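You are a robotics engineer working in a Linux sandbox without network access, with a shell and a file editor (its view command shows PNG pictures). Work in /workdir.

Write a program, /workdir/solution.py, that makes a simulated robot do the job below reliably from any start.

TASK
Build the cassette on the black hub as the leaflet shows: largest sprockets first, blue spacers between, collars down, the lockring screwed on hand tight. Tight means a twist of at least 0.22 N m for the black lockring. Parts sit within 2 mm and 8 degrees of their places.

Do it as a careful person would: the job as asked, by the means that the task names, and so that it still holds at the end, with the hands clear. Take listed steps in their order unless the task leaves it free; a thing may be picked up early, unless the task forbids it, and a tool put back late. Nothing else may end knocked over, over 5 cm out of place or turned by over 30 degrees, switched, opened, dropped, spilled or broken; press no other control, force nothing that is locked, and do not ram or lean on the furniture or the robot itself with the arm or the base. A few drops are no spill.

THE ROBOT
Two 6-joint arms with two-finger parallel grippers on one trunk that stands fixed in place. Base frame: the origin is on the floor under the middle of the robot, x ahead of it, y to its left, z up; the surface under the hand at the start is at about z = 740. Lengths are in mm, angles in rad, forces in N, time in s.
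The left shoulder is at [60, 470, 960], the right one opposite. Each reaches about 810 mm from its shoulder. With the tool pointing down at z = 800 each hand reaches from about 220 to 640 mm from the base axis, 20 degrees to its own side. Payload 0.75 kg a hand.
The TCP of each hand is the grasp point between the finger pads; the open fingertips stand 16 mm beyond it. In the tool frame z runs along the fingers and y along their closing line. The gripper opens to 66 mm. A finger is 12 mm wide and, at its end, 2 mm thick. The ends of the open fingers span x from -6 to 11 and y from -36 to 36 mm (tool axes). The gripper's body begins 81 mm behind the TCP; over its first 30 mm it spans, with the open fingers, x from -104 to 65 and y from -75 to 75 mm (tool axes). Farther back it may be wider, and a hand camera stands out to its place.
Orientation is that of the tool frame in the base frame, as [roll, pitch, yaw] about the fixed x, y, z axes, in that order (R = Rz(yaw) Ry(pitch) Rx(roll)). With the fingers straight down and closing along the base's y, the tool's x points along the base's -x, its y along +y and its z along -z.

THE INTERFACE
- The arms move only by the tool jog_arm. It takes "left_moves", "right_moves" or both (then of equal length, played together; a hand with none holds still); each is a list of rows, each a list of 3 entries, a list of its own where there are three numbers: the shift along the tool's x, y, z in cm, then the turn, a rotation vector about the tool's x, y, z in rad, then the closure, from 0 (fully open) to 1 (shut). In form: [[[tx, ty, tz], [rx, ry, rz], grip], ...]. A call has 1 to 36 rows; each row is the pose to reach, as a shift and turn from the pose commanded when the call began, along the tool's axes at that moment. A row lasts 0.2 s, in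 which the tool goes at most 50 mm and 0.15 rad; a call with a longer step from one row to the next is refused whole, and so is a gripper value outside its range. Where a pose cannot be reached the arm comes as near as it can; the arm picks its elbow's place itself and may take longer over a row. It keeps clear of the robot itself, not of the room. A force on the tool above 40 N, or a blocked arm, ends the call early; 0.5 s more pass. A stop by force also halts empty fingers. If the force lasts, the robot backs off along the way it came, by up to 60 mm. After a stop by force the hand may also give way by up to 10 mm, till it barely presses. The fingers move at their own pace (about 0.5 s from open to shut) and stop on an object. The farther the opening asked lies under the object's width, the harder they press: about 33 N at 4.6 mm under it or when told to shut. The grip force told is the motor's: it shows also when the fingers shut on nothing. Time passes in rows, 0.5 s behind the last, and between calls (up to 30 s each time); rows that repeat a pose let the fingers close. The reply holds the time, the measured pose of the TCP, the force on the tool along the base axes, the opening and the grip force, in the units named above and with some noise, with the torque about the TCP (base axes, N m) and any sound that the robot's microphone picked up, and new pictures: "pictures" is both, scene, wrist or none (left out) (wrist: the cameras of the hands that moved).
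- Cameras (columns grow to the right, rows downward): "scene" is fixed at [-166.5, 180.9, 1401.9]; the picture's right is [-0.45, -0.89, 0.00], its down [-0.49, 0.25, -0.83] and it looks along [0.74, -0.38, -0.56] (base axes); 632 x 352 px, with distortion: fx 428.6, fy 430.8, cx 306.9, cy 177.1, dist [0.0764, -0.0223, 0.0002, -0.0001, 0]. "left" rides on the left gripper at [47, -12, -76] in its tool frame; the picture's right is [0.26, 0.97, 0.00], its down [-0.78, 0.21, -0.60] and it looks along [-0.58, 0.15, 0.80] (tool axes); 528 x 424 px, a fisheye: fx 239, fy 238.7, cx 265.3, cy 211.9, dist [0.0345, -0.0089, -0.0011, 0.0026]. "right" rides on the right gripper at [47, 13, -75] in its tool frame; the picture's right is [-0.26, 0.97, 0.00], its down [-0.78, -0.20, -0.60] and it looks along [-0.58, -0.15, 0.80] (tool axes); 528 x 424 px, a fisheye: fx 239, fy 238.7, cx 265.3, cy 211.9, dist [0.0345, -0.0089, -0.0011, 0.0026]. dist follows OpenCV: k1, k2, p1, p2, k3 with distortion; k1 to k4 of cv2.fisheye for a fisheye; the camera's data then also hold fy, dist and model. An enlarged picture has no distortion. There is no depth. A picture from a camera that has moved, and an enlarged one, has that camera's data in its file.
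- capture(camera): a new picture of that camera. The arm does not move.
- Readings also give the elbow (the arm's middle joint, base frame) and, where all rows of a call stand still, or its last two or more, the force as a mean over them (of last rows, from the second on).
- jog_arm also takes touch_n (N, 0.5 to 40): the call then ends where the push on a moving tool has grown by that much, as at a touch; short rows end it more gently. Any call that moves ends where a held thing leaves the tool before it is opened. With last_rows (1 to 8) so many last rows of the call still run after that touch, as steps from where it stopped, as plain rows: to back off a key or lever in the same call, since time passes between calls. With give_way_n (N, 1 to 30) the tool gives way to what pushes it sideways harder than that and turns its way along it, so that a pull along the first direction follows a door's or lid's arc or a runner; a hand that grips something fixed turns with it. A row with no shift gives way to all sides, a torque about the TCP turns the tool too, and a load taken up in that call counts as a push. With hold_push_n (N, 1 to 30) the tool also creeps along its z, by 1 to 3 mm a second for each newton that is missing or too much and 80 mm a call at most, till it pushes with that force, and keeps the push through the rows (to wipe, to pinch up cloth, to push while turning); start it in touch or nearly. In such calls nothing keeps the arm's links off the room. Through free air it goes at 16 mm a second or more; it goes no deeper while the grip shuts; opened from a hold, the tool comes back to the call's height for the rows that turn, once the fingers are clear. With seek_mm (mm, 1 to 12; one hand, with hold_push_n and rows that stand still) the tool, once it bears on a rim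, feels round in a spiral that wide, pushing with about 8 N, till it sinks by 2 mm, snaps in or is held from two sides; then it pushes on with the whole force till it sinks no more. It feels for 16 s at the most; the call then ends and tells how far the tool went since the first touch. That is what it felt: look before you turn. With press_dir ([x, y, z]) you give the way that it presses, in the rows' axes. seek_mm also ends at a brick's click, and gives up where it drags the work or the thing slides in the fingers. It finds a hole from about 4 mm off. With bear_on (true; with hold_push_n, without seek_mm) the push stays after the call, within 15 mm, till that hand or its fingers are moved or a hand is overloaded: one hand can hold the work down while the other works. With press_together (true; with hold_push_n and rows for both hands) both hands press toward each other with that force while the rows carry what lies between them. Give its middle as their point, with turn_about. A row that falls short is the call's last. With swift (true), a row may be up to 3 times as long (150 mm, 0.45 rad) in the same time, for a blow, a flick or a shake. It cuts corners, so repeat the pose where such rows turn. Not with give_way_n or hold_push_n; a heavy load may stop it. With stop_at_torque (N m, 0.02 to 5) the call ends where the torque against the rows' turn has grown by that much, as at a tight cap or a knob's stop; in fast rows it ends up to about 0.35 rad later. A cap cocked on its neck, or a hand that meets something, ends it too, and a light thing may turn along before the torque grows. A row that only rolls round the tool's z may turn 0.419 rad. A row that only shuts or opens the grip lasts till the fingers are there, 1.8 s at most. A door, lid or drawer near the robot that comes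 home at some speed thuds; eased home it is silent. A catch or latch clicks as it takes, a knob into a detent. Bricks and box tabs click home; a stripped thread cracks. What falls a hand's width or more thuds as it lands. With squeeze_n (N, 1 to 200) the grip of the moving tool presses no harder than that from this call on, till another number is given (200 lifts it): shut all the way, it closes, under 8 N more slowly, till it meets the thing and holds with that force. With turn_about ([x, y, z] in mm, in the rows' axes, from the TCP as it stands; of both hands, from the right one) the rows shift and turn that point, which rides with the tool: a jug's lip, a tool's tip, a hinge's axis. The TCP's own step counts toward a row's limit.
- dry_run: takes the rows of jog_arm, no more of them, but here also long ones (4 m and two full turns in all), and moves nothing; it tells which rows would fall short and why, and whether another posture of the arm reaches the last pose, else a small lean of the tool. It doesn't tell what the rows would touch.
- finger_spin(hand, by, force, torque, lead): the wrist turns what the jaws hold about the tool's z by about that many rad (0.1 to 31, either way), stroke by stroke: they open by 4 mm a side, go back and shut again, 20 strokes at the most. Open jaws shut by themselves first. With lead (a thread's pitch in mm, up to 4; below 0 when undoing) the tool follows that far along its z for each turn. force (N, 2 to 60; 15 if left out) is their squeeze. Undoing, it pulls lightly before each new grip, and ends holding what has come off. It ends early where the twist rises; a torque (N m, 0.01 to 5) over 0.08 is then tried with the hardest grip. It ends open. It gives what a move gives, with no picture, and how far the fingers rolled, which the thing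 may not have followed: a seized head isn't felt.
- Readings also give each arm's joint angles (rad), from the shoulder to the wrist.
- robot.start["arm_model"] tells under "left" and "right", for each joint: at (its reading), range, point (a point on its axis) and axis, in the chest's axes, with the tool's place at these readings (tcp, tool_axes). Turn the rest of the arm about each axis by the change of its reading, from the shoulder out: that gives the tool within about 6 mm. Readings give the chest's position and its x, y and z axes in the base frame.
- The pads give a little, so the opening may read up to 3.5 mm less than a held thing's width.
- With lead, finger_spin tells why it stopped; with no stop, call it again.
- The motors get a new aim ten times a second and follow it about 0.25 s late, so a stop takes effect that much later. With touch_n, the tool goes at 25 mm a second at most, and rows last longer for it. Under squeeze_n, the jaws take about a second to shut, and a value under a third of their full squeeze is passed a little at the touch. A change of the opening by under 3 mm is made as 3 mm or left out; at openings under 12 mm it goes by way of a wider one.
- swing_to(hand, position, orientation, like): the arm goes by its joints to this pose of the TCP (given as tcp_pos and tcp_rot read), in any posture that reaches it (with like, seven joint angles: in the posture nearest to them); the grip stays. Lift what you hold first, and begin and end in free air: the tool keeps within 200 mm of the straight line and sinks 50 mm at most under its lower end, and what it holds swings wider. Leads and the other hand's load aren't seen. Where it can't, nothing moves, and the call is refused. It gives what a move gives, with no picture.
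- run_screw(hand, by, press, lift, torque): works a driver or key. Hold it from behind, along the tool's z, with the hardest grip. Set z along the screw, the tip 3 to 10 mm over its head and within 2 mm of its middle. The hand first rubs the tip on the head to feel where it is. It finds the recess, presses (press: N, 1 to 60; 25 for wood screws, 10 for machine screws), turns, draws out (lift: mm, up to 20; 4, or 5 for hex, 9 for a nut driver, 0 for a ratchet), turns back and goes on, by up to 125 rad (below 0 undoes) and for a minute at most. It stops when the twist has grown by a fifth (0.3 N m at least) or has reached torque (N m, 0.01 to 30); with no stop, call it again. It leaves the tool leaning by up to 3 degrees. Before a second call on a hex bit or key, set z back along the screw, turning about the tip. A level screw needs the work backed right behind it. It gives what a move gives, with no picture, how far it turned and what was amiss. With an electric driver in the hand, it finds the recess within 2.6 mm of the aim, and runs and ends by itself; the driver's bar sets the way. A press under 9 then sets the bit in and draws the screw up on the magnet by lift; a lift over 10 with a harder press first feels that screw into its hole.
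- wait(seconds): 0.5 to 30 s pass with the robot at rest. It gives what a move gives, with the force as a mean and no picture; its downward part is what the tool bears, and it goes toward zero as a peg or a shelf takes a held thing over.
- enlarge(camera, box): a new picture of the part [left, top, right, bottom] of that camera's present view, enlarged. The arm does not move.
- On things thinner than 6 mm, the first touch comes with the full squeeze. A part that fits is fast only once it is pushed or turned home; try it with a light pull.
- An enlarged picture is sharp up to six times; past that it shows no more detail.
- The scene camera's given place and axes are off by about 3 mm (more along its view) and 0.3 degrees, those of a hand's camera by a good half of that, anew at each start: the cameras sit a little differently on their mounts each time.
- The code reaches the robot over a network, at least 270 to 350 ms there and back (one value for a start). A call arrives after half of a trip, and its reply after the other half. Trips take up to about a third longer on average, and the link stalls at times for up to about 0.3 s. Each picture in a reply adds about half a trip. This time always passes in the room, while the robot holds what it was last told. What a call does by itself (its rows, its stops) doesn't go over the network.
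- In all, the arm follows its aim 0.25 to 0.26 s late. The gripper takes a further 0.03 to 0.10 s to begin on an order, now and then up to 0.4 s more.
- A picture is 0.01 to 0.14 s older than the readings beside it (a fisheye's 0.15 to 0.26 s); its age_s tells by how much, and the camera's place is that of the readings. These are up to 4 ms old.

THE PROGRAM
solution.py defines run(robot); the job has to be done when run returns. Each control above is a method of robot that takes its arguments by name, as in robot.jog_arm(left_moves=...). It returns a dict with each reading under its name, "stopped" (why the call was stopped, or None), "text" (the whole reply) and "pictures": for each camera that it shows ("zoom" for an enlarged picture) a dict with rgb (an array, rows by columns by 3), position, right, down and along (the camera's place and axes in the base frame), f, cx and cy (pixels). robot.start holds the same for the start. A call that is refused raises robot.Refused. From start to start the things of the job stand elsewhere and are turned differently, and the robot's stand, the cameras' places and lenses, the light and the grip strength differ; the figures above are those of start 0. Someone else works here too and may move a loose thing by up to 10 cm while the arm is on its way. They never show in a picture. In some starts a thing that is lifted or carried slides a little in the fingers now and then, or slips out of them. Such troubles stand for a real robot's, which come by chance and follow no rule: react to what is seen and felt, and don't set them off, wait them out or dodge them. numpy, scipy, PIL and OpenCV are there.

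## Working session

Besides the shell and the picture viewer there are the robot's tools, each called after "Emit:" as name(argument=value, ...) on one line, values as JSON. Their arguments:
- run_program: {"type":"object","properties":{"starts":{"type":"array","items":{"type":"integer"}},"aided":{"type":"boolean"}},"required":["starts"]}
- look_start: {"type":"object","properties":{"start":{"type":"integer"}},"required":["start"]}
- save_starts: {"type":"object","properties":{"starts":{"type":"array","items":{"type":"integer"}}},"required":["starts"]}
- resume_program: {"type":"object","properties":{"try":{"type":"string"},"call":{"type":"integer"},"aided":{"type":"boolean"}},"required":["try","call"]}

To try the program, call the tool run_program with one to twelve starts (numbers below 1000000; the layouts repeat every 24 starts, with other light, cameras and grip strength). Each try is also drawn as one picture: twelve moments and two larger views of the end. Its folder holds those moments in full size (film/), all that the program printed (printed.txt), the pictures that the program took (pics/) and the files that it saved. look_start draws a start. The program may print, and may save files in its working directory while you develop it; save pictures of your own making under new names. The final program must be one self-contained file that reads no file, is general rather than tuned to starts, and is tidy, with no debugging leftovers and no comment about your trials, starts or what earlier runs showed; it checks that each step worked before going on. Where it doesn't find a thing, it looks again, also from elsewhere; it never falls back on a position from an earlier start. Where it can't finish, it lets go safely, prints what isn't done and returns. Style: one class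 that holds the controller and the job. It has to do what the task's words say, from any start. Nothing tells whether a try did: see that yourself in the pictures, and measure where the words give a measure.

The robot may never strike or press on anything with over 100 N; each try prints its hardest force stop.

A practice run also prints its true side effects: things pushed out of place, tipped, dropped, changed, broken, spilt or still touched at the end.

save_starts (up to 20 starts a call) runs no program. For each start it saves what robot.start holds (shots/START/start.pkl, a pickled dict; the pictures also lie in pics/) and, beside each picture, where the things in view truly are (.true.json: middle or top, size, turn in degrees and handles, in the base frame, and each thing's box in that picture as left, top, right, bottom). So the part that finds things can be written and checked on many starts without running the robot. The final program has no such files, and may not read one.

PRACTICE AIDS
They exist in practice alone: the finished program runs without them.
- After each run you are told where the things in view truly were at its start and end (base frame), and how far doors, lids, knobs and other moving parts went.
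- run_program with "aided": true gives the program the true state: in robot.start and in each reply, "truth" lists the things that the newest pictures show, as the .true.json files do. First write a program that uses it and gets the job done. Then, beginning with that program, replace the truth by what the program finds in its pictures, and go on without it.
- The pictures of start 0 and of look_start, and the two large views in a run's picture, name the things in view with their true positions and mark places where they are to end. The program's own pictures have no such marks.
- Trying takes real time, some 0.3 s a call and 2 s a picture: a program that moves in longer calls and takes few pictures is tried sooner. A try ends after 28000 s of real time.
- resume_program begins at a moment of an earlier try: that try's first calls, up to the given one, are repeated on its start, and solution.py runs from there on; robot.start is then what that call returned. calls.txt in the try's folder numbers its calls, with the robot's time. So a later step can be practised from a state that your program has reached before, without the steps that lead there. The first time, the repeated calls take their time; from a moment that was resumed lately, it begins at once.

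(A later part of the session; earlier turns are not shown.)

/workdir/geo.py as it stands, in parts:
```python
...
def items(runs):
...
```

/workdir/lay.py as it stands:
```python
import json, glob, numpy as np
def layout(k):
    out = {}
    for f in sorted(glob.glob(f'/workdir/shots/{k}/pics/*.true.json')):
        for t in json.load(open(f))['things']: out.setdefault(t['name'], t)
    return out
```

```bash
cd /workdir && cat src/m_job.py
```

```text
# ---------------------------------------------------------------- the robot and the job

# How far each joint hangs from its aim at rest, and how far it trails while it moves.
SAG = np.array([0.0, 0.175, 0.11, 0.0, 0.0, 0.0]) * DEG
FRICTION = np.array([0.13, 0.145, 0.09, 0.2, 0.25, 0.2]) * DEG
# Within its friction a joint creeps toward its aim, with these time constants (s).
CREEP = np.array([4.0, 35.0, 6.0, 4.0, 4.0, 4.0])
SHOULDER = np.array([0, 0.1, 0, 0, 0, 0]) * DEG
GOOD_FIT = 0.25  # the share of an outline that a picture has to confirm
STROKE = 55  # degrees that the hand turns to either side when it screws
TIGHT = 0.42  # N m at the wrist, whose own friction is part of it


class CassetteJob:
    """Holds the robot, what is known about the bench and the arms, and the steps of the job.

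    A step that goes wrong raises InterruptedError and is tried again; RuntimeError ends the job."""

    def __init__(self, robot):
        self.robot = robot
        self.reply = robot.start
        self.errors = {hand: ERROR_MEAN.copy() for hand in SIDE}
        self.places = {}
        self.parts = cassette_parts()
        self.hub = None
        self.random = np.random.default_rng(0)
        self.arms = {}
        for hand in SIDE:
            q = read_joints(hand, robot.start)
            mount = inverse(forward(hand, q)) @ picture_pose(robot.start["pictures"][hand])
            self.arms[hand] = Record(q=q, aim=q, offset=np.zeros(6), closure=0.0, load=None, held=None, mount=mount)

    # ------------------------------------------------------------ moving

    def note(self, reply):
        self.reply = reply
        for hand, arm in self.arms.items():
            arm.q = read_joints(hand, reply)
        return reply

    def tool(self, hand):
        return true_tool(hand, self.arms[hand].q, self.errors[hand])

    def joints(self, hand, T):
        q = true_joints(hand, T, self.errors[hand])
        if joint_margin(q) < 0.03:
            raise InterruptedError(f"a pose is out of the {hand} arm's reach")
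        return q

    def opening(self, hand):
        return self.reply[hand + "_opening"]

    def lag_scale(self, hand, q, extra=1.0):
        """Friction and sag at the shoulder and the elbow grow with the weight that they bear."""
        load = self.arms[hand].load
        torques = weight_torques(hand, q, extra * load.mass if load else 0.0)
        return np.r_[1.0, np.maximum(torques, 1.0), 1.0, 1.0, 1.0]

    def resting_aim(self, hand, q):
        return q - SAG * self.lag_scale(hand, q, 1.6) - self.arms[hand].offset

    def leading_aim(self, hand, q, speed):
        """The aim at which the joints pass q at this speed."""
        band = FRICTION * self.lag_scale(hand, q)
        return self.resting_aim(hand, q) + np.clip(CREEP * speed, -band, band)

    def fix_aim(self, hand, aim):
        """Gives the arm an absolute aim, so that later relative rows start from a known one."""
        T = forward(hand, aim)
        self.note(self.robot.swing_to(hand=hand, position=T[:3, 3].tolist(), like=np.insert(aim, 2, 0).tolist(),
                                      orientation=Rotation.from_matrix(T[:3, :3]).as_euler("xyz").tolist()))
        self.arms[hand].aim = aim

    def play(self, hand, aims, **options):
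        """Sends the arm through these joint aims, with more put between those too far apart for one row."""
        arm, fine = self.arms[hand], []
        for a, b in zip([arm.aim] + aims, aims):
            step = inverse(forward(hand, a)) @ forward(hand, b)
            count = int(max(np.linalg.norm(step[:3, 3]) / 42, np.linalg.norm(rotvec(step)) / 0.135)) + 1
            fine += [a + (b - a) * (k + 1) / count for k in range(count)]
        for k in range(0, len(fine), 24):
            steps = [inverse(forward(hand, arm.aim)) @ forward(hand, aim) for aim in fine[k:k + 24]]
            rows = [[(step[:3, 3] / 10).tolist(), rotvec(step).tolist(), arm.closure] for step in steps]
            reply = self.note(self.robot.jog_arm(**{hand + "_moves": rows}, **options))
            arm.aim = fine[k:k + 24][-1]
            trouble = reply["stopped"] or next((key for key in reply if "out of reach" in key), None)
            if trouble:
                self.fix_aim(hand, self.resting_aim(hand, arm.q))
            self.check_loads()
            if trouble:
                raise InterruptedError(trouble)

    def check_loads(self):
        for hand, arm in self.arms.items():
            if arm.load and self.opening(hand) < max(0.25, arm.width - 4):
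                part, arm.load = arm.load, None
                part.state, part.pose = "lost", self.tool(hand) @ arm.held
                raise InterruptedError(f"the {part.name} left the fingers")

    def follow(self, hand, path, rest=True):
        """Makes the joints themselves run through path, a pose a row."""
        arm = self.arms[hand]
        speeds = np.diff([arm.q] + path, axis=0) / 0.2
        aims = [self.leading_aim(hand, q, speed) for q, speed in zip([arm.q] + path, [speeds[0], *speeds])]
        self.play(hand, aims + ([aims[-1], self.resting_aim(hand, path[-1])] if rest else []))

    def swing(self, hand, q):
        """Goes to q along a straight line of the joints, starting and ending gently."""
        start = self.arms[hand].q
        poses = [forward(hand, start + (q - start) * share) for share in np.linspace(0, 1, 9)]
        steps = [inverse(a) @ b for a, b in zip(poses, poses[1:])]
        longest = max(max(np.linalg.norm(s[:3, 3]) / 36, np.linalg.norm(rotvec(s)) / 0.125) for s in steps)
        count = int(max(8 * longest, np.abs(q - start).max() / 0.14)) + 1
        shares = np.cumsum(np.r_[0.3, 0.7, np.ones(count - 1), 0.6, 0.25, 0.08])
        self.follow(hand, [start + (q - start) * share / shares[-1] for share in shares])

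    def glide(self, hand, goal, step, rest=True):
        """Takes the tool straight to goal, by so many mm a row."""
        start = self.tool(hand)
        off = inverse(start) @ goal
        count = int(max(np.linalg.norm(off[:3, 3]), 200 * np.linalg.norm(rotvec(off))) / step) + 1
        self.follow(hand, [self.joints(hand, blend(start, goal, (k + 1) / count)) for k in range(count)], rest)

    def creep(self, hand, goal):
        """One step of feedback on the joint readings toward the joints goal; it learns where the joints hang."""
        arm = self.arms[hand]
        before, band = arm.q, FRICTION * self.lag_scale(hand, goal)
        miss = goal - before
        limit = band * np.where(np.abs(miss) > 0.2 * DEG, 0.95, 0.7)
        lead = np.clip(miss * (CREEP - 1) / 3, -limit, limit)
        self.play(hand, [self.resting_aim(hand, goal) + lead])
        arm.offset += np.r_[1, 0, 1, 1, 1, 1] * 0.15 * np.clip((arm.q - before) * CREEP - miss - lead, -band, band)

    def settle(self, hand, goal, point, sideways, heights, lift=0.0, tries=12):
        """Creeps till this point of the tool is within sideways mm of where the pose goal puts it, and within
        heights above that.  With lift, the shoulder alone keeps the tool so many mm higher."""
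        q, aim = self.joints(hand, goal), carry(goal, point)
        rise = carry(true_tool(hand, q - SHOULDER, self.errors[hand]), point) - aim
        for k in range(tries):
            miss = carry(self.tool(hand), point) - aim
            across = np.linalg.norm(miss - rise * miss[2] / rise[2])
            if across < sideways + 0.025 * k and heights[0] < miss[2] < heights[1]:
                break
            self.creep(hand, q - SHOULDER * lift / rise[2])
        say('    settled', k, across, miss[2])  # dev

    def rest(self, hand):
        self.play(hand, [self.resting_aim(hand, self.arms[hand].q)] * 2)

    def grip(self, hand, width, squeeze=200):
        """Opens or shuts the fingers while the arm rests where it is; returns the opening."""
        arm = self.arms[hand]
        arm.closure = float(np.clip(1 - width / OPEN_WIDTH, 0, 1))
        self.play(hand, [self.resting_aim(hand, arm.q)] * 3, squeeze_n=squeeze)
        return self.opening(hand)

    # ------------------------------------------------------------ keeping clear of things

    def body(self, hand, q):
        """Balls that cover the arm at the joints q, with its load."""
        arm = self.arms[hand]
        balls = arm_balls(hand, q, self.errors[hand], self.opening(hand))
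        if not arm.load:
            return balls
        return np.vstack([balls, part_balls(arm.load, true_tool(hand, q, self.errors[hand]) @ arm.held)])

    def obstacles(self, hand, but=(), hub=True):
        """What this hand has to keep clear of: the other arm, the hub, the slabs and the parts."""
        balls = [self.body(OTHER[hand], self.arms[OTHER[hand]].q)]
        if hub:
            balls.append([[*carry(self.hub, (0, 0, -z)), r] for z, r in ((10, 20), (40, 28), (75, 26), (120, 35))])
        balls += [part_balls(part, part.pose) for part in self.parts if part.name not in but
                  and (part.state in ("home", "found") or part.state == "fitted" and hub)]
        return Record(balls=np.vstack(balls), boxes=bench_boxes(self.places, self.parts))

    def route(self, hand, goal):
        """The stops of the shortest way to the joints goal that keeps clear of things."""
        others, start = self.obstacles(hand), self.arms[hand].q
        ends = [clearance(self.body(hand, q), others) - 3 for q in (start, goal)]

        def shortfall(stops, limit):
            path = [a + (b - a) * share for a, b in zip(stops, stops[1:])
                    for share in np.linspace(0, 1, 4 + int(np.abs(b - a).max() / 0.05))]
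            lack = 0.0
            for q in self.random.permutation(path):
                wanted = min(20, ends[0] + 50 * np.abs(q - start).max(), ends[1] + 50 * np.abs(q - goal).max())
                lack = max(lack, wanted - clearance(self.body(hand, q), others))
                if lack > limit:
                    break
            return lack

        def clear_of(q, up, back):
            return np.clip(q + np.r_[0, -(up + back) / 550, back / 350, 0, 0, 0], *(JOINT_RANGE + (0.1, -0.1)).T)

        moves = [(up, back) for up in (20, 50, 90, 130, 170, 230) for back in (0, 80, 180)]
        middle, park = (start + goal) / 2, self.park_joints(hand)
        vias = [[clear_of(q, *move) for q in via] for move in moves
                for via in ([goal], [start], [middle], [start, goal], [start, middle, goal])]
        vias += [[], [park], [clear_of(start, 80, 0), park, clear_of(goal, 80, 0)]]
        ways = sorted(([start] + via + [goal] for via in vias),
                      key=lambda stops: (0.3 + np.abs(np.diff(stops, axis=0) * (3, 3, 2, 1, 1, 1)).max(1)).sum())
        best, least = ways[0], np.inf
        for stops in ways:
            lack = shortfall(stops, least)
            if lack < least:
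                best, least = stops, lack
            if lack <= 0:
                break
        if least > 0: say('  route lacks', hand, least, len(best), np.array(ends))  # dev
        return best[1:]

    def travel(self, hand, goal):
        self.arms[hand].offset = np.zeros(6)
        if np.abs(goal - self.arms[hand].q).max() > 0.03:
            for q in self.route(hand, goal):
                self.swing(hand, q)

    @staticmethod
    def park_joints(hand):
        return joints_for(hand, shift(300, -420 * SIDE[hand], 1080) @ POINT_DOWN)

    def park(self, hand):
        self.travel(hand, self.park_joints(hand))

    def ease(self, hand, T, others, opening):
        """Up to 1, how comfortably the arm holds the tool at T; below 0 if it cannot."""
        q = true_joints(hand, T, self.errors[hand])
        if joint_margin(q) < 0.15:
            return -1.0
        room = clearance(np.delete(arm_balls(hand, q, self.errors[hand], opening), FINGER_TIPS, 0), others)
        return min(joint_margin(q) / 0.7, room / 15, 1.0) * (1 - 0.05 * (abs(q[3]) + abs(q[5])))

    # ------------------------------------------------------------ looking

    def look(self, hand):
        arm = self.arms[hand]
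        arm.lens = make_view(self.robot.capture(camera=hand)["pictures"][hand], hand, arm.q)
        return self.placed(arm.lens)

    def placed(self, view):
        view.T = true_camera(view, self.errors[view.hand])
        mask_fingers(view, [corners for hand in SIDE for corners in finger_corners(self.tool(hand), self.opening(hand))])
        return view

    def zoom(self, hand, point, radius):
        """An enlarged picture of the ball of this radius about point."""
        arm = self.arms[hand]
        T = self.tool(hand) @ nudged(arm.mount, self.errors[hand][14:20])
        sight = unit(point - T[:3, 3])
        across = unit(np.cross(sight, T[:3, 1]))
        ring = level(np.arange(8) * np.pi / 4)[:, :2] @ [across, np.cross(sight, across)]
        pixels = project(arm.lens, point + radius * ring, T)
        size = np.array(arm.lens.rgb.shape[1::-1])
        box = np.r_[np.clip(pixels.min(0), 0, size - 40), np.clip(pixels.max(0), 40, size)]
        picture = self.robot.enlarge(camera=hand, box=[int(round(v)) for v in box])["pictures"]["zoom"]
        return self.placed(make_view(picture, hand, arm.q, arm.lens.balance))

    def camera_joints(self, hand, point, sight, distance, above, step):
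        """All joints that put the camera so far from point, looking along sight, with point above the picture's middle."""
        sight = unit(sight)
        across = unit(np.cross(sight, (0.3, 0.2, 0.1)))
        eye = pose(np.c_[across, np.cross(sight, across), sight], point - distance * sight)
        to_tool = turn((-above, 0, 0)) @ inverse(self.arms[hand].mount)
        options = [true_joints(hand, eye @ turn_z(angle * DEG) @ to_tool, self.errors[hand]) for angle in range(0, 360, step)]
        return [q for q in options if joint_margin(q) > 0.12 and abs(q[3]) < 2]

    def aim_camera(self, hand, point, sights, distance):
        """Brings the camera to look at point along one of these sights, the earlier ones preferred."""
        others, now, options = self.obstacles(hand), self.arms[hand].q, []
        for k, sight in enumerate(sights):
            for q in self.camera_joints(hand, point, sight, distance, 22 * DEG, 15):
                room = clearance(self.body(hand, q), others)
                if joint_margin(q) > 0.2 and room > 15:
                    options.append((min(joint_margin(q), 0.55) + min(room, 35) / 100 - 0.3 * k / len(sights)
                                    - 0.06 * np.abs(q - now).max(), q))
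        if not options:
            raise InterruptedError(f"the {hand} camera has no room to look")
        self.travel(hand, max(options, key=lambda option: option[0])[1])

    @staticmethod
    def slant_sights(hand, point, lean, first=0):
        out = outward(hand, point)
        return [lean * level(out + (first + a) * DEG) - UP for a in (0, 30, -30, 60, -60, 100, -100)]

    # ------------------------------------------------------------ finding the things on the bench

    def overview(self, names):
        """Looks over the bench, from one place after another, till one picture shows these slabs."""
        for x, y, z in ((350, -140, 1080), (400, -60, 1120), (330, -220, 1100), (300, -100, 1150)):
            self.swing("right", self.joints("right", shift(x, y, z) @ POINT_DOWN))
            view = self.look("right")
            places = find_slabs([view])
            if all(name in places for name in names):
                return view, places
        raise InterruptedError("the boards and the hub's foot are not all to be seen")

    def survey(self):
        """Finds the board, the holder and the hub's foot, and calibrates each arm on them."""
        self.swing("left", self.park_joints("left"))
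        view, self.places = self.overview(SLABS)
        views = [view]
        adjust_bench(views, self.places, self.errors, (12, 8, 5, 3))
        for hand, name in (("right", "board"), ("left", "holder")):
            point = np.r_[(self.places["foot"][:2] + self.places[name][:2]) / 2, TABLE_Z]
            out = level(outward(hand, point))
            side = np.cross(UP, out) * SIDE[hand]
            for lean, sideways, distance, roll in ((0.3, 0, 340, 0), (0.5, 0.5, 340, 1.3), (1.1, 0, 340, 0.2),
                                                   (0.5, -0.5, 340, -1.3), (0.15, 0, 300, -2.2)):
                options = self.camera_joints(hand, point, lean * out + sideways * side - UP, distance, 18 * DEG, 6)
                if options:
                    self.swing(hand, min(options, key=lambda q: abs(q[5] - roll) + 0.4 * abs(q[3])))
                    views.append(self.look(hand))
                    align_view(views[-1], self.places)
                    counts = adjust_bench(views, self.places, self.errors, (8, 4, 2.5))
            self.swing(hand, self.park_joints(hand))
            say('survey', hand, [tuple(c.values()) for c in counts])  # dev
            own = [count for view, count in zip(views, counts) if view.hand == hand]
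            if sum(count[name] >= 15 and count["foot"] >= 8 for count in own) < 3:
                raise InterruptedError(f"the pictures of the {name} do not agree")
        for name in ("board", "holder"):
            self.put_slab(name, self.places[name])

    def put_slab(self, name, place):
        self.places[name] = place
        for part in self.parts:
            if part.slab == name and part.state == "home":
                part.pose = slab_pose(place) @ part.home

    def find_slab(self, name):
        """Looks for a slab that is no longer where it was."""
        for hand in SIDE:
            self.park(hand)
        view, places = self.overview([name])
        old = self.places[name]
        place = np.r_[places[name][:2], old[2] + wrap(places[name][2] - old[2], np.pi)]
        self.put_slab(name, fit_slab(view, name, place))
        say('slab', name, self.places[name] - old)  # dev

    def find_hub(self):
        """Measures the top of the freehub and the direction of its ribs."""
        self.hub = slab_pose(self.places["foot"]) @ shift(0, 0, HUB_HEIGHT)
        top = self.hub[:3, 3]
        rounds, ribs = hub_outlines()
        for first in (0, 40, -40):
            self.aim_camera("right", top, self.slant_sights("right", top, 0.75, first), 150)
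            view = self.zoom("right", top - 10 * UP, 36)
            T = match(view, rounds, deeper(view, self.hub, np.arange(-9, 9.1, 1.5)), 10)
            T = match(view, ribs, [T @ turn_z(k * DEG) for k in range(-20, 20, 2)], 0.4)
            T, share = refine([view], np.vstack([rounds, ribs]), T, [2, 2, 2, 0, 0, 0.05])
            say('hub', T[:3, 3], (inverse(self.hub) @ T)[:3, 3], rotvec(inverse(self.hub) @ T) / DEG, share)  # dev
            if share > 0.45:
                self.hub = T
                return
        raise InterruptedError("the freehub is not to be seen over its foot")

    def see_hub(self, view, covers):
        """The hub's pose as this view shows it behind these covers and the parts on it, and how well it fits."""
        view.covers = covers + [part_cover(part, part.pose) for part in self.parts if part.state == "fitted"][-3:]
        outline = np.vstack(hub_outlines())
        T = match(view, outline, deeper(view, self.hub, np.arange(-6, 6.1, 2)), 9)
        return refine([view], outline, T, [2, 2, 2, 0.001, 0.001, 0.001])
```

```bash
cd /workdir && cat src/n_job.py src/z_dev.py build.py
```

```text
    # ------------------------------------------------------------ picking a part up

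    @staticmethod
    def own_grasps(part):
        """The grasps with which the part can be slid on the hub."""
        if part.hand == "left":
            width = part.height if part.teeth == 30 else PLATE
            return [Record(T=T, kind="face", width=width, spread=part.height + 18, back=part.radius - part.grip + 15)
                    for T in face_grasps(part)]
        beyond = {"spacer": 3.0, "sprocket": 1.2, "lockring": -0.5}[part.kind]
        headings = range(0, 360, 10)
        if part.kind == "spacer" and part.state == "home":
            headings = [a for a in headings if abs(wrap(a, 180)) <= 40]
        width = 2 * part.radius
        return [Record(T=rim_grasp(part, a * DEG, beyond), kind="rim", width=width, spread=min(width + 16, OPEN_WIDTH), back=30)
                for a in headings]

    def best_heading(self, part, T, others):
        """The turn about the hub, in steps of one spline, that suits the grasp T best, with its ease."""
        opening = 10 if part.hand == "left" else 2 * part.radius
        return max((self.ease(part.hand, self.hub @ shift(0, 0, -5) @ turn_z(a) @ T, others, opening), a)
                   for a in np.arange(0, 360, 40 if part.teeth else 10) * DEG)

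    def best_grasp(self, part, hand, grasps, near=None):
        """The grasp that suits the arm best both where the part is and at the hub; with near, one close to that pose."""
        others, at_hub = self.obstacles(hand, but=[part.name]), self.obstacles(hand, but=[part.name], hub=False)
        best, best_score = None, 0.0
        for grasp in grasps:
            T = part.pose @ grasp.T
            if near is not None and np.linalg.norm(rotvec(inverse(near) @ T)) > 25 * DEG:
                continue
            here = min(self.ease(hand, U, others, grasp.spread) for U in (T, T @ shift(0, 0, -grasp.back)))
            if here > 0:
                there = self.best_heading(part, grasp.T, at_hub)[0]
                score = min(here, there) + 0.2 * here * there
                if there > 0 and score > best_score:
                    best, best_score = grasp, score
                    best.eases = here, there  # dev
        if best is None:
            raise InterruptedError(f"there is no room to grip the {part.name}")
        say('  grasp', np.array(best.eases))  # dev
        return best

    def look_close(self, part, hand, grasp):
        """Measures the part from beside the place where the fingers start toward it.  False if it is not there."""
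        ready = part.pose @ grasp.T @ shift(0, 0, -grasp.back)
        poses = [ready, ready @ shift(15, 0, -15)]
        if grasp.kind == "face":
            others = self.obstacles(hand)
            poses = [ready @ shift(0, y, -back) for y in (-90, 110, -60, 80) for back in (0, 30)]
            eases = [min(self.ease(hand, T, others, grasp.spread), 0.4) - 0.03 * k for k, T in enumerate(poses)]
            poses = [poses[k] for k in np.argsort(eases)[::-1] if eases[k] > -0.2][:2]
        for T in poses:
            self.travel(hand, self.joints(hand, T))
            view = self.zoom(hand, part.pose[:3, 3], part.radius + 12)
            tilt = 0.002 if part.state == "home" and part.slab == "board" else 0.01
            found, share = find_part(view, part, deeper(view, part.pose, (-5, 0, 5)), 10, 20, [2, 2, 2, tilt, tilt])
            say('  close', (inverse(part.pose) @ found)[:3, 3], rotvec(inverse(part.pose) @ found) / DEG, share)  # dev
            keep(view, 'close', part, found)  # dev
            if share > GOOD_FIT:
                part.pose = found
                return True
        return False

    def take(self, part, hand, grasp):
        """Moves the open fingers onto the part and shuts them."""
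        arm, goal = self.arms[hand], part.pose @ grasp.T
        if grasp.kind == "face":
            self.glide(hand, goal @ shift(0, 0, -grasp.back), 12)
        self.glide(hand, goal @ shift(0, 0, -3), 4)
        self.settle(hand, goal, (0, 0, FINGER_END), 0.7, (-2, 2) if grasp.kind == "face" else (-0.6, 0.6))
        opening = self.grip(hand, 0)
        say('  gripped', opening, self.reply[hand + '_gripper_force'], (inverse(goal) @ self.tool(hand))[:3, 3])  # dev
        if not max(0.25, grasp.width - 3.5) < opening < grasp.width + 1.5:
            self.grip(hand, grasp.spread)
            self.glide(hand, goal @ shift(0, 0, -grasp.back), 5)
            raise InterruptedError(f"the fingers missed the {part.name}")
        arm.load, arm.held, arm.width, part.state = part, inverse(self.tool(hand)) @ part.pose, opening, "held"

    def fetch(self, part):
        """Takes the part from its slot or its peg."""
        hand = part.hand
        self.park(OTHER[hand])
        for looked_again in (False, True):
            grasp = self.best_grasp(part, hand, self.own_grasps(part))
            planned = part.pose @ grasp.T
            self.grip(hand, grasp.spread)
            if self.look_close(part, hand, grasp):
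                break
            if looked_again:
                part.state = "lost"
                raise InterruptedError(f"the {part.name} is not in its place")
            self.find_slab(part.slab)
            self.park(OTHER[hand])
        self.take(part, hand, self.best_grasp(part, hand, self.own_grasps(part), near=planned))
        self.glide(hand, shift(0, 0, 55 if part.slab == "holder" else 30) @ self.tool(hand), 6)

    # ------------------------------------------------------------ sliding a part on

    def over_hub(self, part, gap):
        """The tool's pose that holds the part in line with the splines, its underside gap mm over the hub's top."""
        return part.target @ shift(0, 0, gap + part.height / 2) @ inverse(self.arms[part.hand].held)

    def offset(self, part):
        """Where the middle of the held part's underside is, from the hub's top."""
        return carry(inverse(part.target) @ self.tool(part.hand) @ self.arms[part.hand].held, (0, 0, -part.height / 2))

    def measure_held(self, part, reach):
        """Finds the held part and the hub in one picture of the right camera."""
        arm, tool = self.arms[part.hand], self.tool(part.hand)
        guess = tool @ arm.held
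        centre = guess[:3, 3] - (14 if part.kind == "lockring" else 4) * UP
        view = self.zoom("right", centre, max(part.radius + 5 + reach / 2, 34))
        view.covers = [hub_cover(self.hub)]
        T, share = find_part(view, part, deeper(view, guess, (-2, 0, 2)), reach, 4, [2, 2, 2, 0.01, 0.01])
        if share < 0.4:
            say('    poor', share)  # dev
            pivots = [0] if part.hand == "left" else range(-20, 21, 10)
            guesses = [U for a in pivots for U in deeper(view, tool @ pivoted(arm.held, a * DEG), (-5, 0, 5))]
            T, share = max((T, share), find_part(view, part, guesses, 15, 20, [3, 3, 3, 0.05, 0.05]), key=lambda fit: fit[1])
        hub, hub_share = self.see_hub(view, [part_cover(part, T)])
        keep(view, 'held', part, T, hub)  # dev
        say('  held', (inverse(guess) @ T)[:3, 3], rotvec(inverse(guess) @ T) / DEG, share, 'hub', hub[:3, 3] - self.hub[:3, 3], hub_share)  # dev
        if share < GOOD_FIT:
            raise InterruptedError(f"the {part.name} is not to be seen in the fingers")
        arm.held = inverse(tool) @ T
        if hub_share > 0.3:
            part.target = hub @ turn_z(part.heading)
        say('       off', self.offset(part), rotvec(inverse(part.target) @ T) / DEG)  # dev
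        return hub_share > 0.3

    def bring(self, part):
        """Carries the part over the hub and measures both."""
        hand, arm = part.hand, self.arms[part.hand]
        gap = 30 if part.kind == "lockring" else 14
        there = (inverse(self.hub) @ self.tool(hand) @ arm.held)[:3, 3]
        if np.linalg.norm(there[:2]) < 25 and there[2] < gap:
            self.glide(hand, shift(0, 0, gap + part.height - there[2]) @ self.tool(hand), 3)
        self.park(OTHER[hand])
        for first in (0, 90):
            ease, part.heading = self.best_heading(part, inverse(arm.held), self.obstacles(hand, hub=False))
            say('  heading', ease)  # dev
            part.target = self.hub @ turn_z(part.heading)
            self.travel(hand, self.joints(hand, self.over_hub(part, gap + 12)))
            self.glide(hand, self.over_hub(part, gap), 3)
            if hand == "left":
                top = self.hub[:3, 3]
                self.aim_camera("right", top + 5 * UP, [-UP] + self.slant_sights("right", top, 0.15, first), 150)
            if self.measure_held(part, 10):
                return
        raise InterruptedError("the freehub is not to be seen")

    def line_up(self, part):
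        hand, middle = part.hand, self.arms[part.hand].held[:3, 3]
        self.glide(hand, self.over_hub(part, 8), 2)
        self.settle(hand, self.over_hub(part, 0), middle, 0.8, (2, 9), 5, 6)
        self.rest(hand)
        self.measure_held(part, 3)
        self.settle(hand, self.over_hub(part, -0.5), middle, 0.3, (0.5, 6), 3, 18)

    def press(self, part, depth, shifts):
        """Lowers the part by the shoulder alone till it would be depth mm deep, through these (x, y, twist) shifts."""
        hand, held = part.hand, self.arms[part.hand].held
        touch = self.over_hub(part, -0.5)
        higher = true_tool(hand, self.joints(hand, touch) - SHOULDER, self.errors[hand])
        sink = SHOULDER / (higher @ held - touch @ held)[2, 3]
        start, aims = -self.offset(part)[2], []
        for k, (x, y, twist) in enumerate(shifts):
            T = part.target @ shift(x, y, part.height / 2 - 0.5) @ turn_z(twist) @ inverse(held)
            q = self.joints(hand, T) + sink * (min(start + k + 1, depth) - 0.5)
            aims.append(self.leading_aim(hand, q, SHOULDER * 10))
        self.play(hand, aims)
        say('  pressed', self.offset(part), self.reply[hand + '_ft_force'], self.opening(hand))  # dev

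    def entered(self, part):
        """Whether the held part is past the chamfers at the top of the hub."""
        return self.offset(part)[2] < max(-3.0, 0.65 * part.bottom)

    def enter(self, part):
        """Presses the part onto the splines, with small circles if it does not go by itself."""
        self.press(part, 8, [(0, 0, 0)] * 12)
        centre, angles = np.zeros(2), np.arange(1, 13) * np.pi / 5
        fade = np.minimum(1, np.arange(11, -1, -1) / 2)
        for radius in (1.0, 1.5, 2.0):
            if self.entered(part):
                break
            centre = 0.7 * centre - 2 * self.offset(part)[:2]
            circle_shifts = centre + radius * fade[:, None] * level(angles)[:, :2]
            self.press(part, 8, np.c_[circle_shifts, fade * radius * DEG * np.sin(2 * angles)])
        self.measure_held(part, 3)
        return self.entered(part) and np.linalg.norm(self.offset(part)[:2]) < 1.5

    def slide_on(self, part):
        hand, arm = part.hand, self.arms[part.hand]
        self.bring(part)
        mark(self, 'brought ' + part.name)  # dev
        for _ in range(3):
            self.line_up(part)
            if self.enter(part):
                break
        else:
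            raise InterruptedError(f"the {part.name} does not go onto the hub")
        if self.offset(part)[2] > part.release + 1:
            self.glide(hand, self.over_hub(part, part.release), 1.5, rest=False)
            say('  lowered', part.release, self.offset(part), self.reply[hand + '_ft_force'])  # dev
        depth = self.offset(part)[2]
        arm.load, part.state = None, "fitted"
        part.pose = self.hub @ turn_z(part.heading) @ shift(0, 0, part.bottom + part.height / 2)
        if hand == "left":
            self.grip(hand, arm.width + 8)
            self.glide(hand, self.tool(hand) @ shift(0, 0, part.grip - 72), 4)
        else:
            self.grip(hand, arm.width + 12)
            self.glide(hand, shift(0, 0, 14 - depth) @ self.tool(hand), 4)

    def height_over_seat(self, part):
        """How far the highest side of the part on the hub is above its seat; None if the part cannot be made out."""
        top = self.hub[:3, 3]
        view = self.zoom("right", top + part.bottom * UP / 2, max(part.radius + 8, 38))
        hub, hub_share = self.see_hub(view, [])
        hub = hub if hub_share > 0.3 else self.hub
        view.covers = [hub_cover(hub)]
        seat = hub @ inverse(self.hub) @ part.pose
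        guesses = [shift(0, 0, z) @ seat for z in np.arange(-1, 2 - part.bottom)]
        T, share = find_part(view, part, guesses, 0.3, 1, [0.4, 0.4, 2, 0.05, 0.05])
        keep(view, 'seat', part, T, hub)  # dev
        off = inverse(seat) @ T
        say('  seat', off[:3, 3], rotvec(off) / DEG, share, 'hub', hub[:3, 3] - self.hub[:3, 3], hub_share)  # dev
        return off[2, 3] + 17 * np.linalg.norm(rotvec(off)[:2]) if share > 0.2 else None

    def check_seat(self, part):
        top = self.hub[:3, 3]
        if part.hand == "left":
            self.park("left")
            self.aim_camera("right", top - 10 * UP, self.slant_sights("right", top, 0.6), 150)
        self.height_over_seat(part)

    # ------------------------------------------------------------ screwing the lockring on

    def see_lockring(self, ring):
        view = self.zoom("right", ring.pose[:3, 3], 30)
        T, share = find_part(view, ring, deeper(view, ring.pose, (-2, 0, 2)), 5, 0, [2, 2, 2, 0.01, 0.01])
        keep(view, 'ring', ring, T)  # dev
        say('  ring', (inverse(ring.target) @ T)[:3, 3], rotvec(inverse(ring.target) @ T) / DEG, share)  # dev
        if share < GOOD_FIT:
            raise InterruptedError("the lockring is not to be seen on the hub")
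        ring.pose = T
        return (inverse(ring.target) @ T)[2, 3]

    def round_lockring(self, ring, angle, lift=0.0):
        """The tool across the lockring's head, turned by angle degrees from the way that the arm points."""
        middle = ring.pose[:3, 3]
        return pose(p=middle + lift * UP) @ rim_grasp(ring, outward("right", middle) + angle * DEG, -3.0)

    def sweep(self, ring, start, end, lift, rest=True):
        """Turns the tool about the hub's axis; returns the twist that the wrist then feels (N m)."""
        angles = np.linspace(start, end, int(abs(end - start) / 7) + 2)[1:]
        self.follow("right", [self.joints("right", self.round_lockring(ring, a, lift)) for a in angles], rest)
        return -np.dot(self.reply["right_moment"], self.tool("right")[:3, 2])

    def tighten(self, ring):
        """Runs the lockring down with a light grip, which slips at the end, then twists it home with a firm one."""
        self.glide("right", self.round_lockring(ring, 0), 3)
        self.sweep(ring, 0, STROKE, 0)
        lift, firm = 0.0, False
        for stroke in range(20):
            if stroke % 3 == 0 or firm:
                height = self.see_lockring(ring)
            low = (self.round_lockring(ring, STROKE) - self.tool("right"))[2, 3]
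            lift += 0.6 * low
            self.settle("right", self.round_lockring(ring, STROKE), (0, 0, FINGER_END), 1.5, (-1.2, 1.5))
            opening = self.grip("right", 0, 200 if firm else 20)
            if abs(opening - 2 * ring.radius + 1) > 2.5:
                self.grip("right", 52)
                raise InterruptedError("the fingers missed the lockring")
            angle, twist = STROKE, 0.0
            while angle > -STROKE and twist < TIGHT:
                step = 4 if firm else 2 * STROKE
                angle, twist = angle - step, self.sweep(ring, angle, angle - step, lift - 1.5, rest=False)
                say('  stroke', stroke, angle, twist, low, self.reply['right_ft_force'][2], self.reply.get('heard'))  # dev
            self.grip("right", 52)
            self.sweep(ring, angle, STROKE, lift)
            if firm and twist >= TIGHT:
                return self.see_lockring(ring)
            firm = twist > 0.17 or height < 1.6
        raise InterruptedError("the lockring does not get tight")

    # ------------------------------------------------------------ the job

    def mount(self, part):
        if part.state == "lost":
            raise RuntimeError(f"the {part.name} is lost")
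        if part.state == "home":
            self.fetch(part)
        if part.state == "held":
            self.slide_on(part)
        if part.kind == "lockring":
            self.tighten(part)
        else:
            self.check_seat(part)
        mark(self, 'done ' + part.name)  # dev

    @staticmethod
    def insist(step, *arguments):
        for _ in range(5):
            try:
                return step(*arguments)
            except InterruptedError as trouble:
                print("Trying again:", trouble)
                say("TROUBLE", trouble)  # dev
                reason = trouble
        raise RuntimeError(reason)

    def build(self):
        try:
            for hand in SIDE:
                self.fix_aim(hand, self.arms[hand].q)
            self.insist(self.survey)
            self.insist(self.find_hub)
            mark(self, 'surveyed')  # dev
            for part in self.parts:
                self.insist(self.mount, part)
            self.glide("right", shift(0, 0, 30) @ self.tool("right"), 5)
            print("The cassette is built and its lockring is tight.")
        except RuntimeError as reason:
            print("Not done:", reason)
        for hand in SIDE:
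            self.park(hand)


def run(robot):
    CassetteJob(robot).build()


import pickle, traceback, time
np.set_printoptions(linewidth=200, suppress=True, precision=2)
LOG = []
OUT = open('dev.txt', 'w')
def say(*a):
    print(*[round(float(x), 2) if isinstance(x, (float, np.floating)) else x for x in a], file=OUT, flush=True)
class Spy:
    def __init__(self, robot):
        self._r = robot; self.start = robot.start; self.Refused = robot.Refused; self.n = 0
    def __getattr__(self, name):
        def call(**k):
            r = getattr(self._r, name)(**k); self.n += 1
            LOG.append((name, k, {a: b for a, b in r.items() if a not in ('text', 'pictures')}))
            if r.get('stopped') or any('reach' in a for a in r): say('call', self.n, name, 't', r.get('t'), 'STOP', r.get('stopped'), [(a, r[a]) for a in r if 'reach' in a], r.get('left_tcp_pos'), r.get('right_tcp_pos'))
            if r.get('heard'): say('call', self.n, 'heard', r['heard'])
            return r
        return call
VIEWS = []
T0 = time.time()
def keep(view, tag, part=None, T=None, hub=None):
    d = next((d for d in VIEWS[::-1] if d['id'] == id(view)), None)
    if d is not None: d.update(tag=tag, part=part and part.name, fit=T, hub=hub, covers=view.covers, guess=None if part is None else part.pose)
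def mark(job, name):
    say('##', name, 'call', job.robot.n, 't', job.reply.get('t'), 'real', int(time.time() - T0))
    state = {k: v for k, v in vars(job).items() if k != 'robot' and not callable(v)}
    state['reply'] = {k: v for k, v in job.reply.items() if k != 'pictures'}
    state['arms'] = {h: Record(**vars(a)) for h, a in job.arms.items()}
    for a in state['arms'].values():
        if hasattr(a, 'lens'): a.lens = Record(**{**vars(a.lens), 'rgb': np.zeros(a.lens.rgb.shape, bool)[..., :1], 'free': None, 'maps': None})
    pickle.dump(state, open('state_%d.pkl' % job.robot.n, 'wb'))
def dev(job_steps, resume=None):
    def run(robot):
        if resume:
            job = CassetteJob.__new__(CassetteJob); vars(job).update(pickle.load(open('/workdir/runs/%s/state_%d.pkl' % resume, 'rb')))
            job.robot = Spy(robot); job.robot.n = resume[1]
        else:
            job = CassetteJob(Spy(robot))
        def placed(v, _f=job.placed):
            v = _f(v); d = {k: x for k, x in vars(v).items() if k not in ('free', 'maps')}; d['rgb'] = np.clip(v.rgb * v.balance + 0.5, 0, 255).astype('u1'); d['call'] = job.robot.n
            d['tools'] = {h: job.tool(h) for h in SIDE}; d['open'] = {h: job.reply[h + '_opening'] for h in SIDE}; d['id'] = id(v)
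            VIEWS.append(d); return v
        job.placed = placed
        try:
            job_steps(job)
        except Exception:
            print(traceback.format_exc()[-1500:]); say('CRASH', traceback.format_exc()[-1500:])
        say('## end call', job.robot.n, 't', job.reply.get('t'), 'real', int(time.time() - T0))
        pickle.dump(dict(log=LOG, views=VIEWS, errors=job.errors, places=job.places, hub=job.hub), open('log.pkl', 'wb'))
    return run
run = dev(CassetteJob.build)
import glob,sys
parts=sorted(glob.glob('/workdir/src/[a-y]_*.py'))
core=''.join(open(p).read() for p in parts)
open('/workdir/core.py','w').write(core+'\n\ndef say(*a): pass\ndef keep(*a, **k): pass\ndef mark(*a): pass\n')
if sys.argv[1:]==['final']:
    open('/workdir/solution.py','w').write(''.join(l for l in core.splitlines(True) if not l.rstrip().endswith('# dev')))
elif len(sys.argv)>1:
    open('/workdir/solution.py','w').write(core+''.join(open(p).read() for p in sys.argv[1:]))
```

```bash
cd /workdir && cat fake.py lib.py show.py geo.py; (time python3 fake.py 2 3 4 5 6 7 8 9 10 11 12 > a.txt 2>&1 &) ; time python3 fake.py 13 14 15 16 17 18 19 20 21 22 23 > b.txt 2>&1; sleep 5; tail -n 60 b.txt
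```

```text
"""Kinematic stand-in robot for planning checks."""
import core, sys, time, numpy as np, pickle
from core import *
from lay import layout
np.set_printoptions(linewidth=200, suppress=True, precision=2)
LOGS=[]
def say(*a): LOGS.append(' '.join(str(round(float(x),2)) if isinstance(x,(float,np.floating)) else str(x) for x in a))
core.say=say
class Fake(CassetteJob):
    def __init__(s,k):
        st=pickle.load(open(f'/workdir/shots/{k}/start.pkl','rb'))
        CassetteJob.__init__(s,Record(start=st)); L=layout(k); s.reply=dict(st); s.rows=0; s.worst=[]; s.carry=0
        for n,t in (('board','peg board'),('holder','sprocket holder')):
            s.put_slab(n,np.array([*L[t]['centre'][:2],L[t]['yaw']*DEG]))
        s.places['foot']=np.array([510,-105,-np.pi/2]); s.hub=slab_pose(s.places['foot'])@shift(0,0,HUB_HEIGHT)
        for h in SIDE: s.arms[h].q=s.arms[h].aim=s.park_joints(h)
    def follow(s,hand,path,rest=True):
        for q in path: assert joint_margin(q)>0.02,(hand,q/DEG)
        a=s.arms[hand]
        if a.load: s.carry+=np.linalg.norm(np.diff([forward(hand,q)[:3,3] for q in [a.q]+path],axis=0),axis=1).sum()
        a.q=path[-1]; s.rows+=len(path)+6
    def settle(s,hand,goal,point,sideways,heights,lift=0,tries=12): s.arms[hand].q=s.joints(hand,shift(0,0,lift)@goal)
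    def rest(s,hand): pass
    def take(s,part,hand,grasp): s.w=grasp.width-0.5; CassetteJob.take(s,part,hand,grasp)
    def grip(s,hand,width,squeeze=200):
        s.reply[hand+'_opening']=width if width else s.w; return s.opening(hand)
    def zoom(s,hand,point,radius):
        a=s.arms[hand]; return Record(T=s.tool(hand)@a.mount)
    def see_hub(s,view,covers): return s.hub,0.7
    def press(s,part,depth,shifts): s.arms[part.hand].q=s.joints(part.hand,s.over_hub(part,max(-4,part.bottom)))
    def height_over_seat(s,part): return 0
    def tighten(s,ring):
        for a in (-STROKE,0,STROKE): say('  ring margin',joint_margin(s.joints('right',s.round_lockring(ring,a))))
core.find_part=lambda view,part,guesses,*a:(guesses[len(guesses)//2],0.6)
if __name__=='__main__':
  for k in map(int,sys.argv[1:]):
    j=Fake(k); t0=time.time(); print('== layout',k,j.places['holder'],j.places['board'])
    for p in j.parts:
        LOGS.clear(); c=j.carry
        try: j.mount(p)
        except Exception as e: print('   FAIL',repr(e)); p.state='fitted'; j.arms[p.hand].load=None
        print('  ',p.name.ljust(18),'carry',int(j.carry-c),'|'.join(l.strip() for l in LOGS if any(w in l for w in('grasp','lacks','heading','margin'))))
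    print('   rows',j.rows,'cpu',round(time.time()-t0))
import pickle, numpy as np, cv2, m
from core import *
np.set_printoptions(linewidth=200, suppress=True, precision=2)
def load(run):
    D = pickle.load(open(f'/workdir/runs/{run}/log.pkl', 'rb'))
    for k, d in enumerate(D['views']):
        d['rgb'] = d['rgb'].astype(np.float32) / d['balance']; D['views'][k] = Record(**d)
    return Record(**D)
def bgr(rgb, gain=0.55, gamma=0.8):
    return np.ascontiguousarray((255 * np.clip(rgb * gain, 0, 1) ** gamma).astype('u1')[..., ::-1])
def grid(im, half, step, every=10):
    for v in np.arange(-(half // every) * every, half + 1, every):
        p = int(round((v + half) / step)); c = (0, 255, 0) if v == 0 else (0, 200, 200) if v % (5 * every) == 0 else (90, 90, 0)
        o = im.copy(); cv2.line(o, (p, 0), (p, im.shape[0]), c, 1); cv2.line(o, (0, p), (im.shape[1], p), c, 1); im = cv2.addWeighted(o, 0.5, im, 0.5, 0)
    return im
def dots(im, px, c=(0, 255, 0), s=1.0, r=1):
    for p in px:
        if np.all(np.abs(p) < 5000): cv2.circle(im, tuple(int(round(v)) for v in ((p + 0.5) * s - 0.5) * 16), int(r * 16), c, -1, cv2.LINE_AA, 4)
    return im
from geo import *
import sys
ims=[]
for a in sys.argv[1:]:
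    r,_,sel=a.partition(':'); D=load(r)
    V=[v for v in D.views if not sel or any(int(x.split('-')[0])<=v.call<=int(x.split('-')[-1]) for x in sel.split(','))]
    for v in V:
        im=bgr(v.rgb,0.6,0.65); im=cv2.resize(im,None,fx=440/max(im.shape),fy=440/max(im.shape),interpolation=cv2.INTER_AREA); s=440/max(v.rgb.shape)
        prep(v)
        for o,T,c in getattr(v,'fits',[]): dots(im,project(v,carry(T,in_sight(v,o,T)[:,0])),c,s,0.6)
        cv2.putText(im,f'{r[:3]} {v.call} {v.hand}',(4,14),0,0.5,(0,255,255)); ims.append(im)
print(len(ims)); m.mont(ims[-16:],'v/m.png',min(4,len(ims)))
from lib import *
import core, time
P={p.name:p for p in cassette_parts()}
def prep(v):
    mask_fingers(v,[c for h in SIDE for c in finger_corners(v.tools[h],v.open[h])]); return v
def draw(v,outline,T,s=1.0,reach=1.5):
    im=bgr(v.rgb); im=cv2.resize(im,None,fx=s,fy=s,interpolation=cv2.INTER_CUBIC)
    e=outline_edges(v,outline,T,reach); px=project(v,carry(T,e.points)); ok=e.seen&(np.abs(((px-e.pixels)*e.normals).sum(1))<0.8)
    dots(im,px[ok],(0,255,0),s,1); dots(im,px[~ok],(255,0,255),s,1); return im
def part_outlines(part):
    if part.kind=='sprocket': return sprocket_outlines(part.teeth)
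    return (spacer_outline() if part.kind=='spacer' else lockring_outline()), np.zeros((0,4,3))
def items(runs):
    out=[]
    for r in runs:
        D=load(r)
        for v in D.views:
            tag=getattr(v,'tag',''); kind,_,name=tag.partition(' ')
            if kind=='hub': out.append(Record(v=prep(v),name='hub',kind=kind,T=slab_pose(D.places['foot'])@shift(0,0,152),run=r))
            elif kind in('side','held') or kind=='above' and v.hand=='right':
                part=P[name]
                if kind=='held' and v.open[part.hand]<0.3: continue
                T=v.tools[part.hand]@v.held if kind=='held' else slab_pose(D.places[part.slab])@part.home
                out.append(Record(v=prep(v),name=name,kind=kind,T=T,run=r))
    return out
def outl(name): return hub_outlines() if name=='hub' else part_outlines(P[name])
if __name__=='__main__':
    I=items(['014_start0','015_start0','016_start4','016_start9']); ims=[]
    for it in I:
        t0=time.time(); a,b=outl(it.name); full=np.vstack([a,b]); v=it.v
        if it.name=='hub':
            T=match(v,a,deeper(v,it.T,np.arange(-9,9.1,1.5)),6); T=match(v,full,[T@turn_z(k*DEG) for k in range(-20,20,2)],0.4)
        else:
            T=match(v,full,[U@turn_z(k*DEG) for U in deeper(v,it.T,np.arange(-6,6.1,2)) for k in np.arange(-4,4.1,1)],5)
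        tilt=0.002 if it.name=='hub' else 0.01
        it.F,it.score=refine([v],full,T,[2,2,2,tilt,tilt,0.05])
        d=inverse(it.T)@it.F
        print(it.run,it.kind,it.name,d[:3,3],rotvec(d)/DEG,round(it.score,2),round(time.time()-t0,1))
    pickle.dump([(it.F,it.score) for it in I],open('v/geo0.pkl','wb'))
    m.mont([draw(it.v,np.vstack(outl(it.name)),it.F) for it in I if it.run=='016_start9' and (it.name in('hub','sprocket cluster','21-tooth sprocket','first spacer','11-tooth sprocket','lockring'))][:12],'v/m.png',4,scale=0.75)
== layout 13 [446.    91.    -1.05] [ 527.   -317.     -1.31]
   sprocket cluster   carry 487 grasp [0.39 0.35]|grasp [0.39 0.35]|heading 0.35
   first spacer       carry 425 grasp [0.82 0.77]|grasp [0.82 0.77]|heading 0.77
   21-tooth sprocket  carry 450 grasp [0.77 0.35]|grasp [0.77 0.35]|heading 0.35
   second spacer      carry 410 grasp [0.59 0.77]|grasp [0.59 0.77]|heading 0.77
   FAIL InterruptedError('there is no room to grip the 19-tooth sprocket')
   19-tooth sprocket  carry 0 
   third spacer       carry 470 grasp [0.83 0.77]|grasp [0.83 0.77]|heading 0.77
   17-tooth sprocket  carry 481 grasp [0.89 0.34]|grasp [0.89 0.34]|heading 0.34
   15-tooth sprocket  carry 435 grasp [0.56 0.34]|grasp [0.56 0.34]|heading 0.34
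   13-tooth sprocket  carry 429 grasp [0.66 0.76]|grasp [0.66 0.76]|heading 0.76
   11-tooth sprocket  carry 395 grasp [0.8  0.78]|grasp [0.8  0.78]|heading 0.78
   lockring           carry 419 grasp [0.7  0.78]|grasp [0.7  0.78]|heading 0.78|ring margin 0.45|ring margin 0.56|ring margin 0.45
   rows 1920 cpu 5
== layout 14 [422.    94.    -0.96] [ 489.   -333.     -1.12]
   sprocket cluster   carry 483 grasp [0.49 0.35]|grasp [0.49 0.35]|heading 0.35
   first spacer       carry 377 grasp [0.88 0.77]|grasp [0.88 0.77]|heading 0.77
   21-tooth sprocket  carry 463 grasp [0.83 0.35]|grasp [0.83 0.35]|heading 0.35
   second spacer      carry 405 grasp [0.77 0.77]|grasp [0.77 0.77]|heading 0.77
   FAIL InterruptedError('there is no room to grip the 19-tooth sprocket')
   19-tooth sprocket  carry 0 
   third spacer       carry 482 grasp [0.84 0.77]|grasp [0.84 0.77]|heading 0.77
   17-tooth sprocket  carry 483 grasp [0.91 0.34]|grasp [0.91 0.34]|heading 0.34
   15-tooth sprocket  carry 436 grasp [0.63 0.34]|grasp [0.63 0.34]|heading 0.34
   13-tooth sprocket  carry 353 grasp [0.79 0.78]|grasp [0.79 0.78]|heading 0.78
   11-tooth sprocket  carry 413 grasp [0.88 0.78]|grasp [0.88 0.78]|heading 0.78
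   lockring           carry 417 grasp [0.76 0.78]|grasp [0.76 0.78]|heading 0.78|ring margin 0.45|ring margin 0.56|ring margin 0.45
   rows 1913 cpu 5
== layout 15 [495.   71.   -1.2] [ 397.   -309.     -0.96]
   sprocket cluster   carry 350 grasp [0.23 0.35]|grasp [0.23 0.35]|heading 0.35
   first spacer       carry 447 grasp [0.85 0.77]|grasp [0.85 0.77]|heading 0.77
   21-tooth sprocket  carry 532 grasp [0.64 0.35]|grasp [0.64 0.35]|heading 0.35
   second spacer      carry 373 grasp [0.87 0.77]|grasp [0.87 0.77]|heading 0.77
   FAIL InterruptedError('there is no room to grip the 19-tooth sprocket')
   19-tooth sprocket  carry 0 
   third spacer       carry 462 grasp [0.87 0.77]|grasp [0.87 0.77]|heading 0.77
   17-tooth sprocket  carry 509 grasp [0.76 0.34]|grasp [0.76 0.34]|heading 0.34
   15-tooth sprocket  carry 522 grasp [0.42 0.34]|grasp [0.42 0.34]|heading 0.34
   13-tooth sprocket  carry 358 grasp [0.88 0.78]|grasp [0.88 0.78]|heading 0.78
   11-tooth sprocket  carry 448 grasp [0.85 0.78]|grasp [0.85 0.78]|heading 0.78
   lockring           carry 376 grasp [0.84 0.78]|grasp [0.84 0.78]|heading 0.78|ring margin 0.45|ring margin 0.56|ring margin 0.45
   rows 1899 cpu 5
Traceback (most recent call last):
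  File "/workdir/fake.py", line 37, in <module>
    j=Fake(k); t0=time.time(); print('== layout',k,j.places['holder'],j.places['board'])
  File "/workdir/fake.py", line 14, in __init__
    s.put_slab(n,np.array([*L[t]['centre'][:2],L[t]['yaw']*DEG]))
                            ~^^^
KeyError: 'peg board'
real	0m0.641s
user	0m0.468s
sys	0m0.057s

real	0m16.103s
user	0m15.878s
sys	0m0.071s
```

```bash
cd /workdir && cat lay.py; cat a.txt | cut -c1-150; python3 - <<'E'
from lay import layout
for k in range(24):
    try:
        L=layout(k); print(k,[(n,[round(x) for x in v['centre'][:2]],v.get('yaw')) for n,v in L.items() if n in('peg board','sprocket holder')], len(L))
    except Exception as e: print(k,e)
E
```

```text
import json, glob, numpy as np
def layout(k):
    out = {}
    for f in sorted(glob.glob(f'/workdir/shots/{k}/pics/*.true.json')):
        for t in json.load(open(f))['things']: out.setdefault(t['name'], t)
    return out
Traceback (most recent call last):
  File "/workdir/fake.py", line 37, in <module>
    j=Fake(k); t0=time.time(); print('== layout',k,j.places['holder'],j.places['board'])
  File "/workdir/fake.py", line 14, in __init__
    s.put_slab(n,np.array([*L[t]['centre'][:2],L[t]['yaw']*DEG]))
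                            ~^^^
KeyError: 'peg board'
0 [('sprocket holder', [418, 56], -75.0), ('peg board', [457, -287], -98.0)] 11
1 [('sprocket holder', [460, 52], -118.0), ('peg board', [465, -334], -86.0)] 11
2 [('sprocket holder', [428, 76], -77.0)] 10
3 [('sprocket holder', [518, 85], -85.0)] 10
4 [('peg board', [431, -285], -111.0), ('sprocket holder', [411, -11], -126.0)] 12
5 [('sprocket holder', [424, 67], -121.0)] 11
6 [('sprocket holder', [410, 3], -109.0)] 10
7 [('sprocket holder', [504, 90], -102.0)] 10
8 [('sprocket holder', [481, 90], -84.0)] 10
9 [('sprocket holder', [461, 86], -69.0), ('peg board', [392, -188], -76.0)] 12
10 [] 14
11 [('sprocket holder', [483, 86], -82.0), ('peg board', [494, -312], -106.0)] 12
12 [('sprocket holder', [431, 122], -100.0), ('peg board', [445, -298], -103.0)] 12
13 [('sprocket holder', [446, 91], -60.0), ('peg board', [527, -317], -75.0)] 11
14 [('peg board', [489, -333], -64.0), ('sprocket holder', [422, 94], -55.0)] 11
15 [('peg board', [397, -309], -55.0), ('sprocket holder', [495, 71], -69.0)] 11
16 [('sprocket holder', [426, 99], -98.0)] 10
17 [('sprocket holder', [452, 83], -103.0), ('peg board', [428, -237], -54.0)] 12
18 [('peg board', [395, -224], -76.0), ('sprocket holder', [518, 94], -82.0)] 12
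19 [('peg board', [390, -296], -117.0), ('sprocket holder', [452, 29], -123.0)] 11
20 [('sprocket holder', [452, 120], -74.0), ('peg board', [557, -325], -94.0)] 12
21 [('sprocket holder', [452, 88], -72.0), ('peg board', [435, -334], -100.0)] 11
22 [('sprocket holder', [436, 58], -76.0), ('peg board', [536, -355], -61.0)] 11
23 [('sprocket holder', [463, 93], -80.0), ('peg board', [500, -361], -127.0)] 11
```

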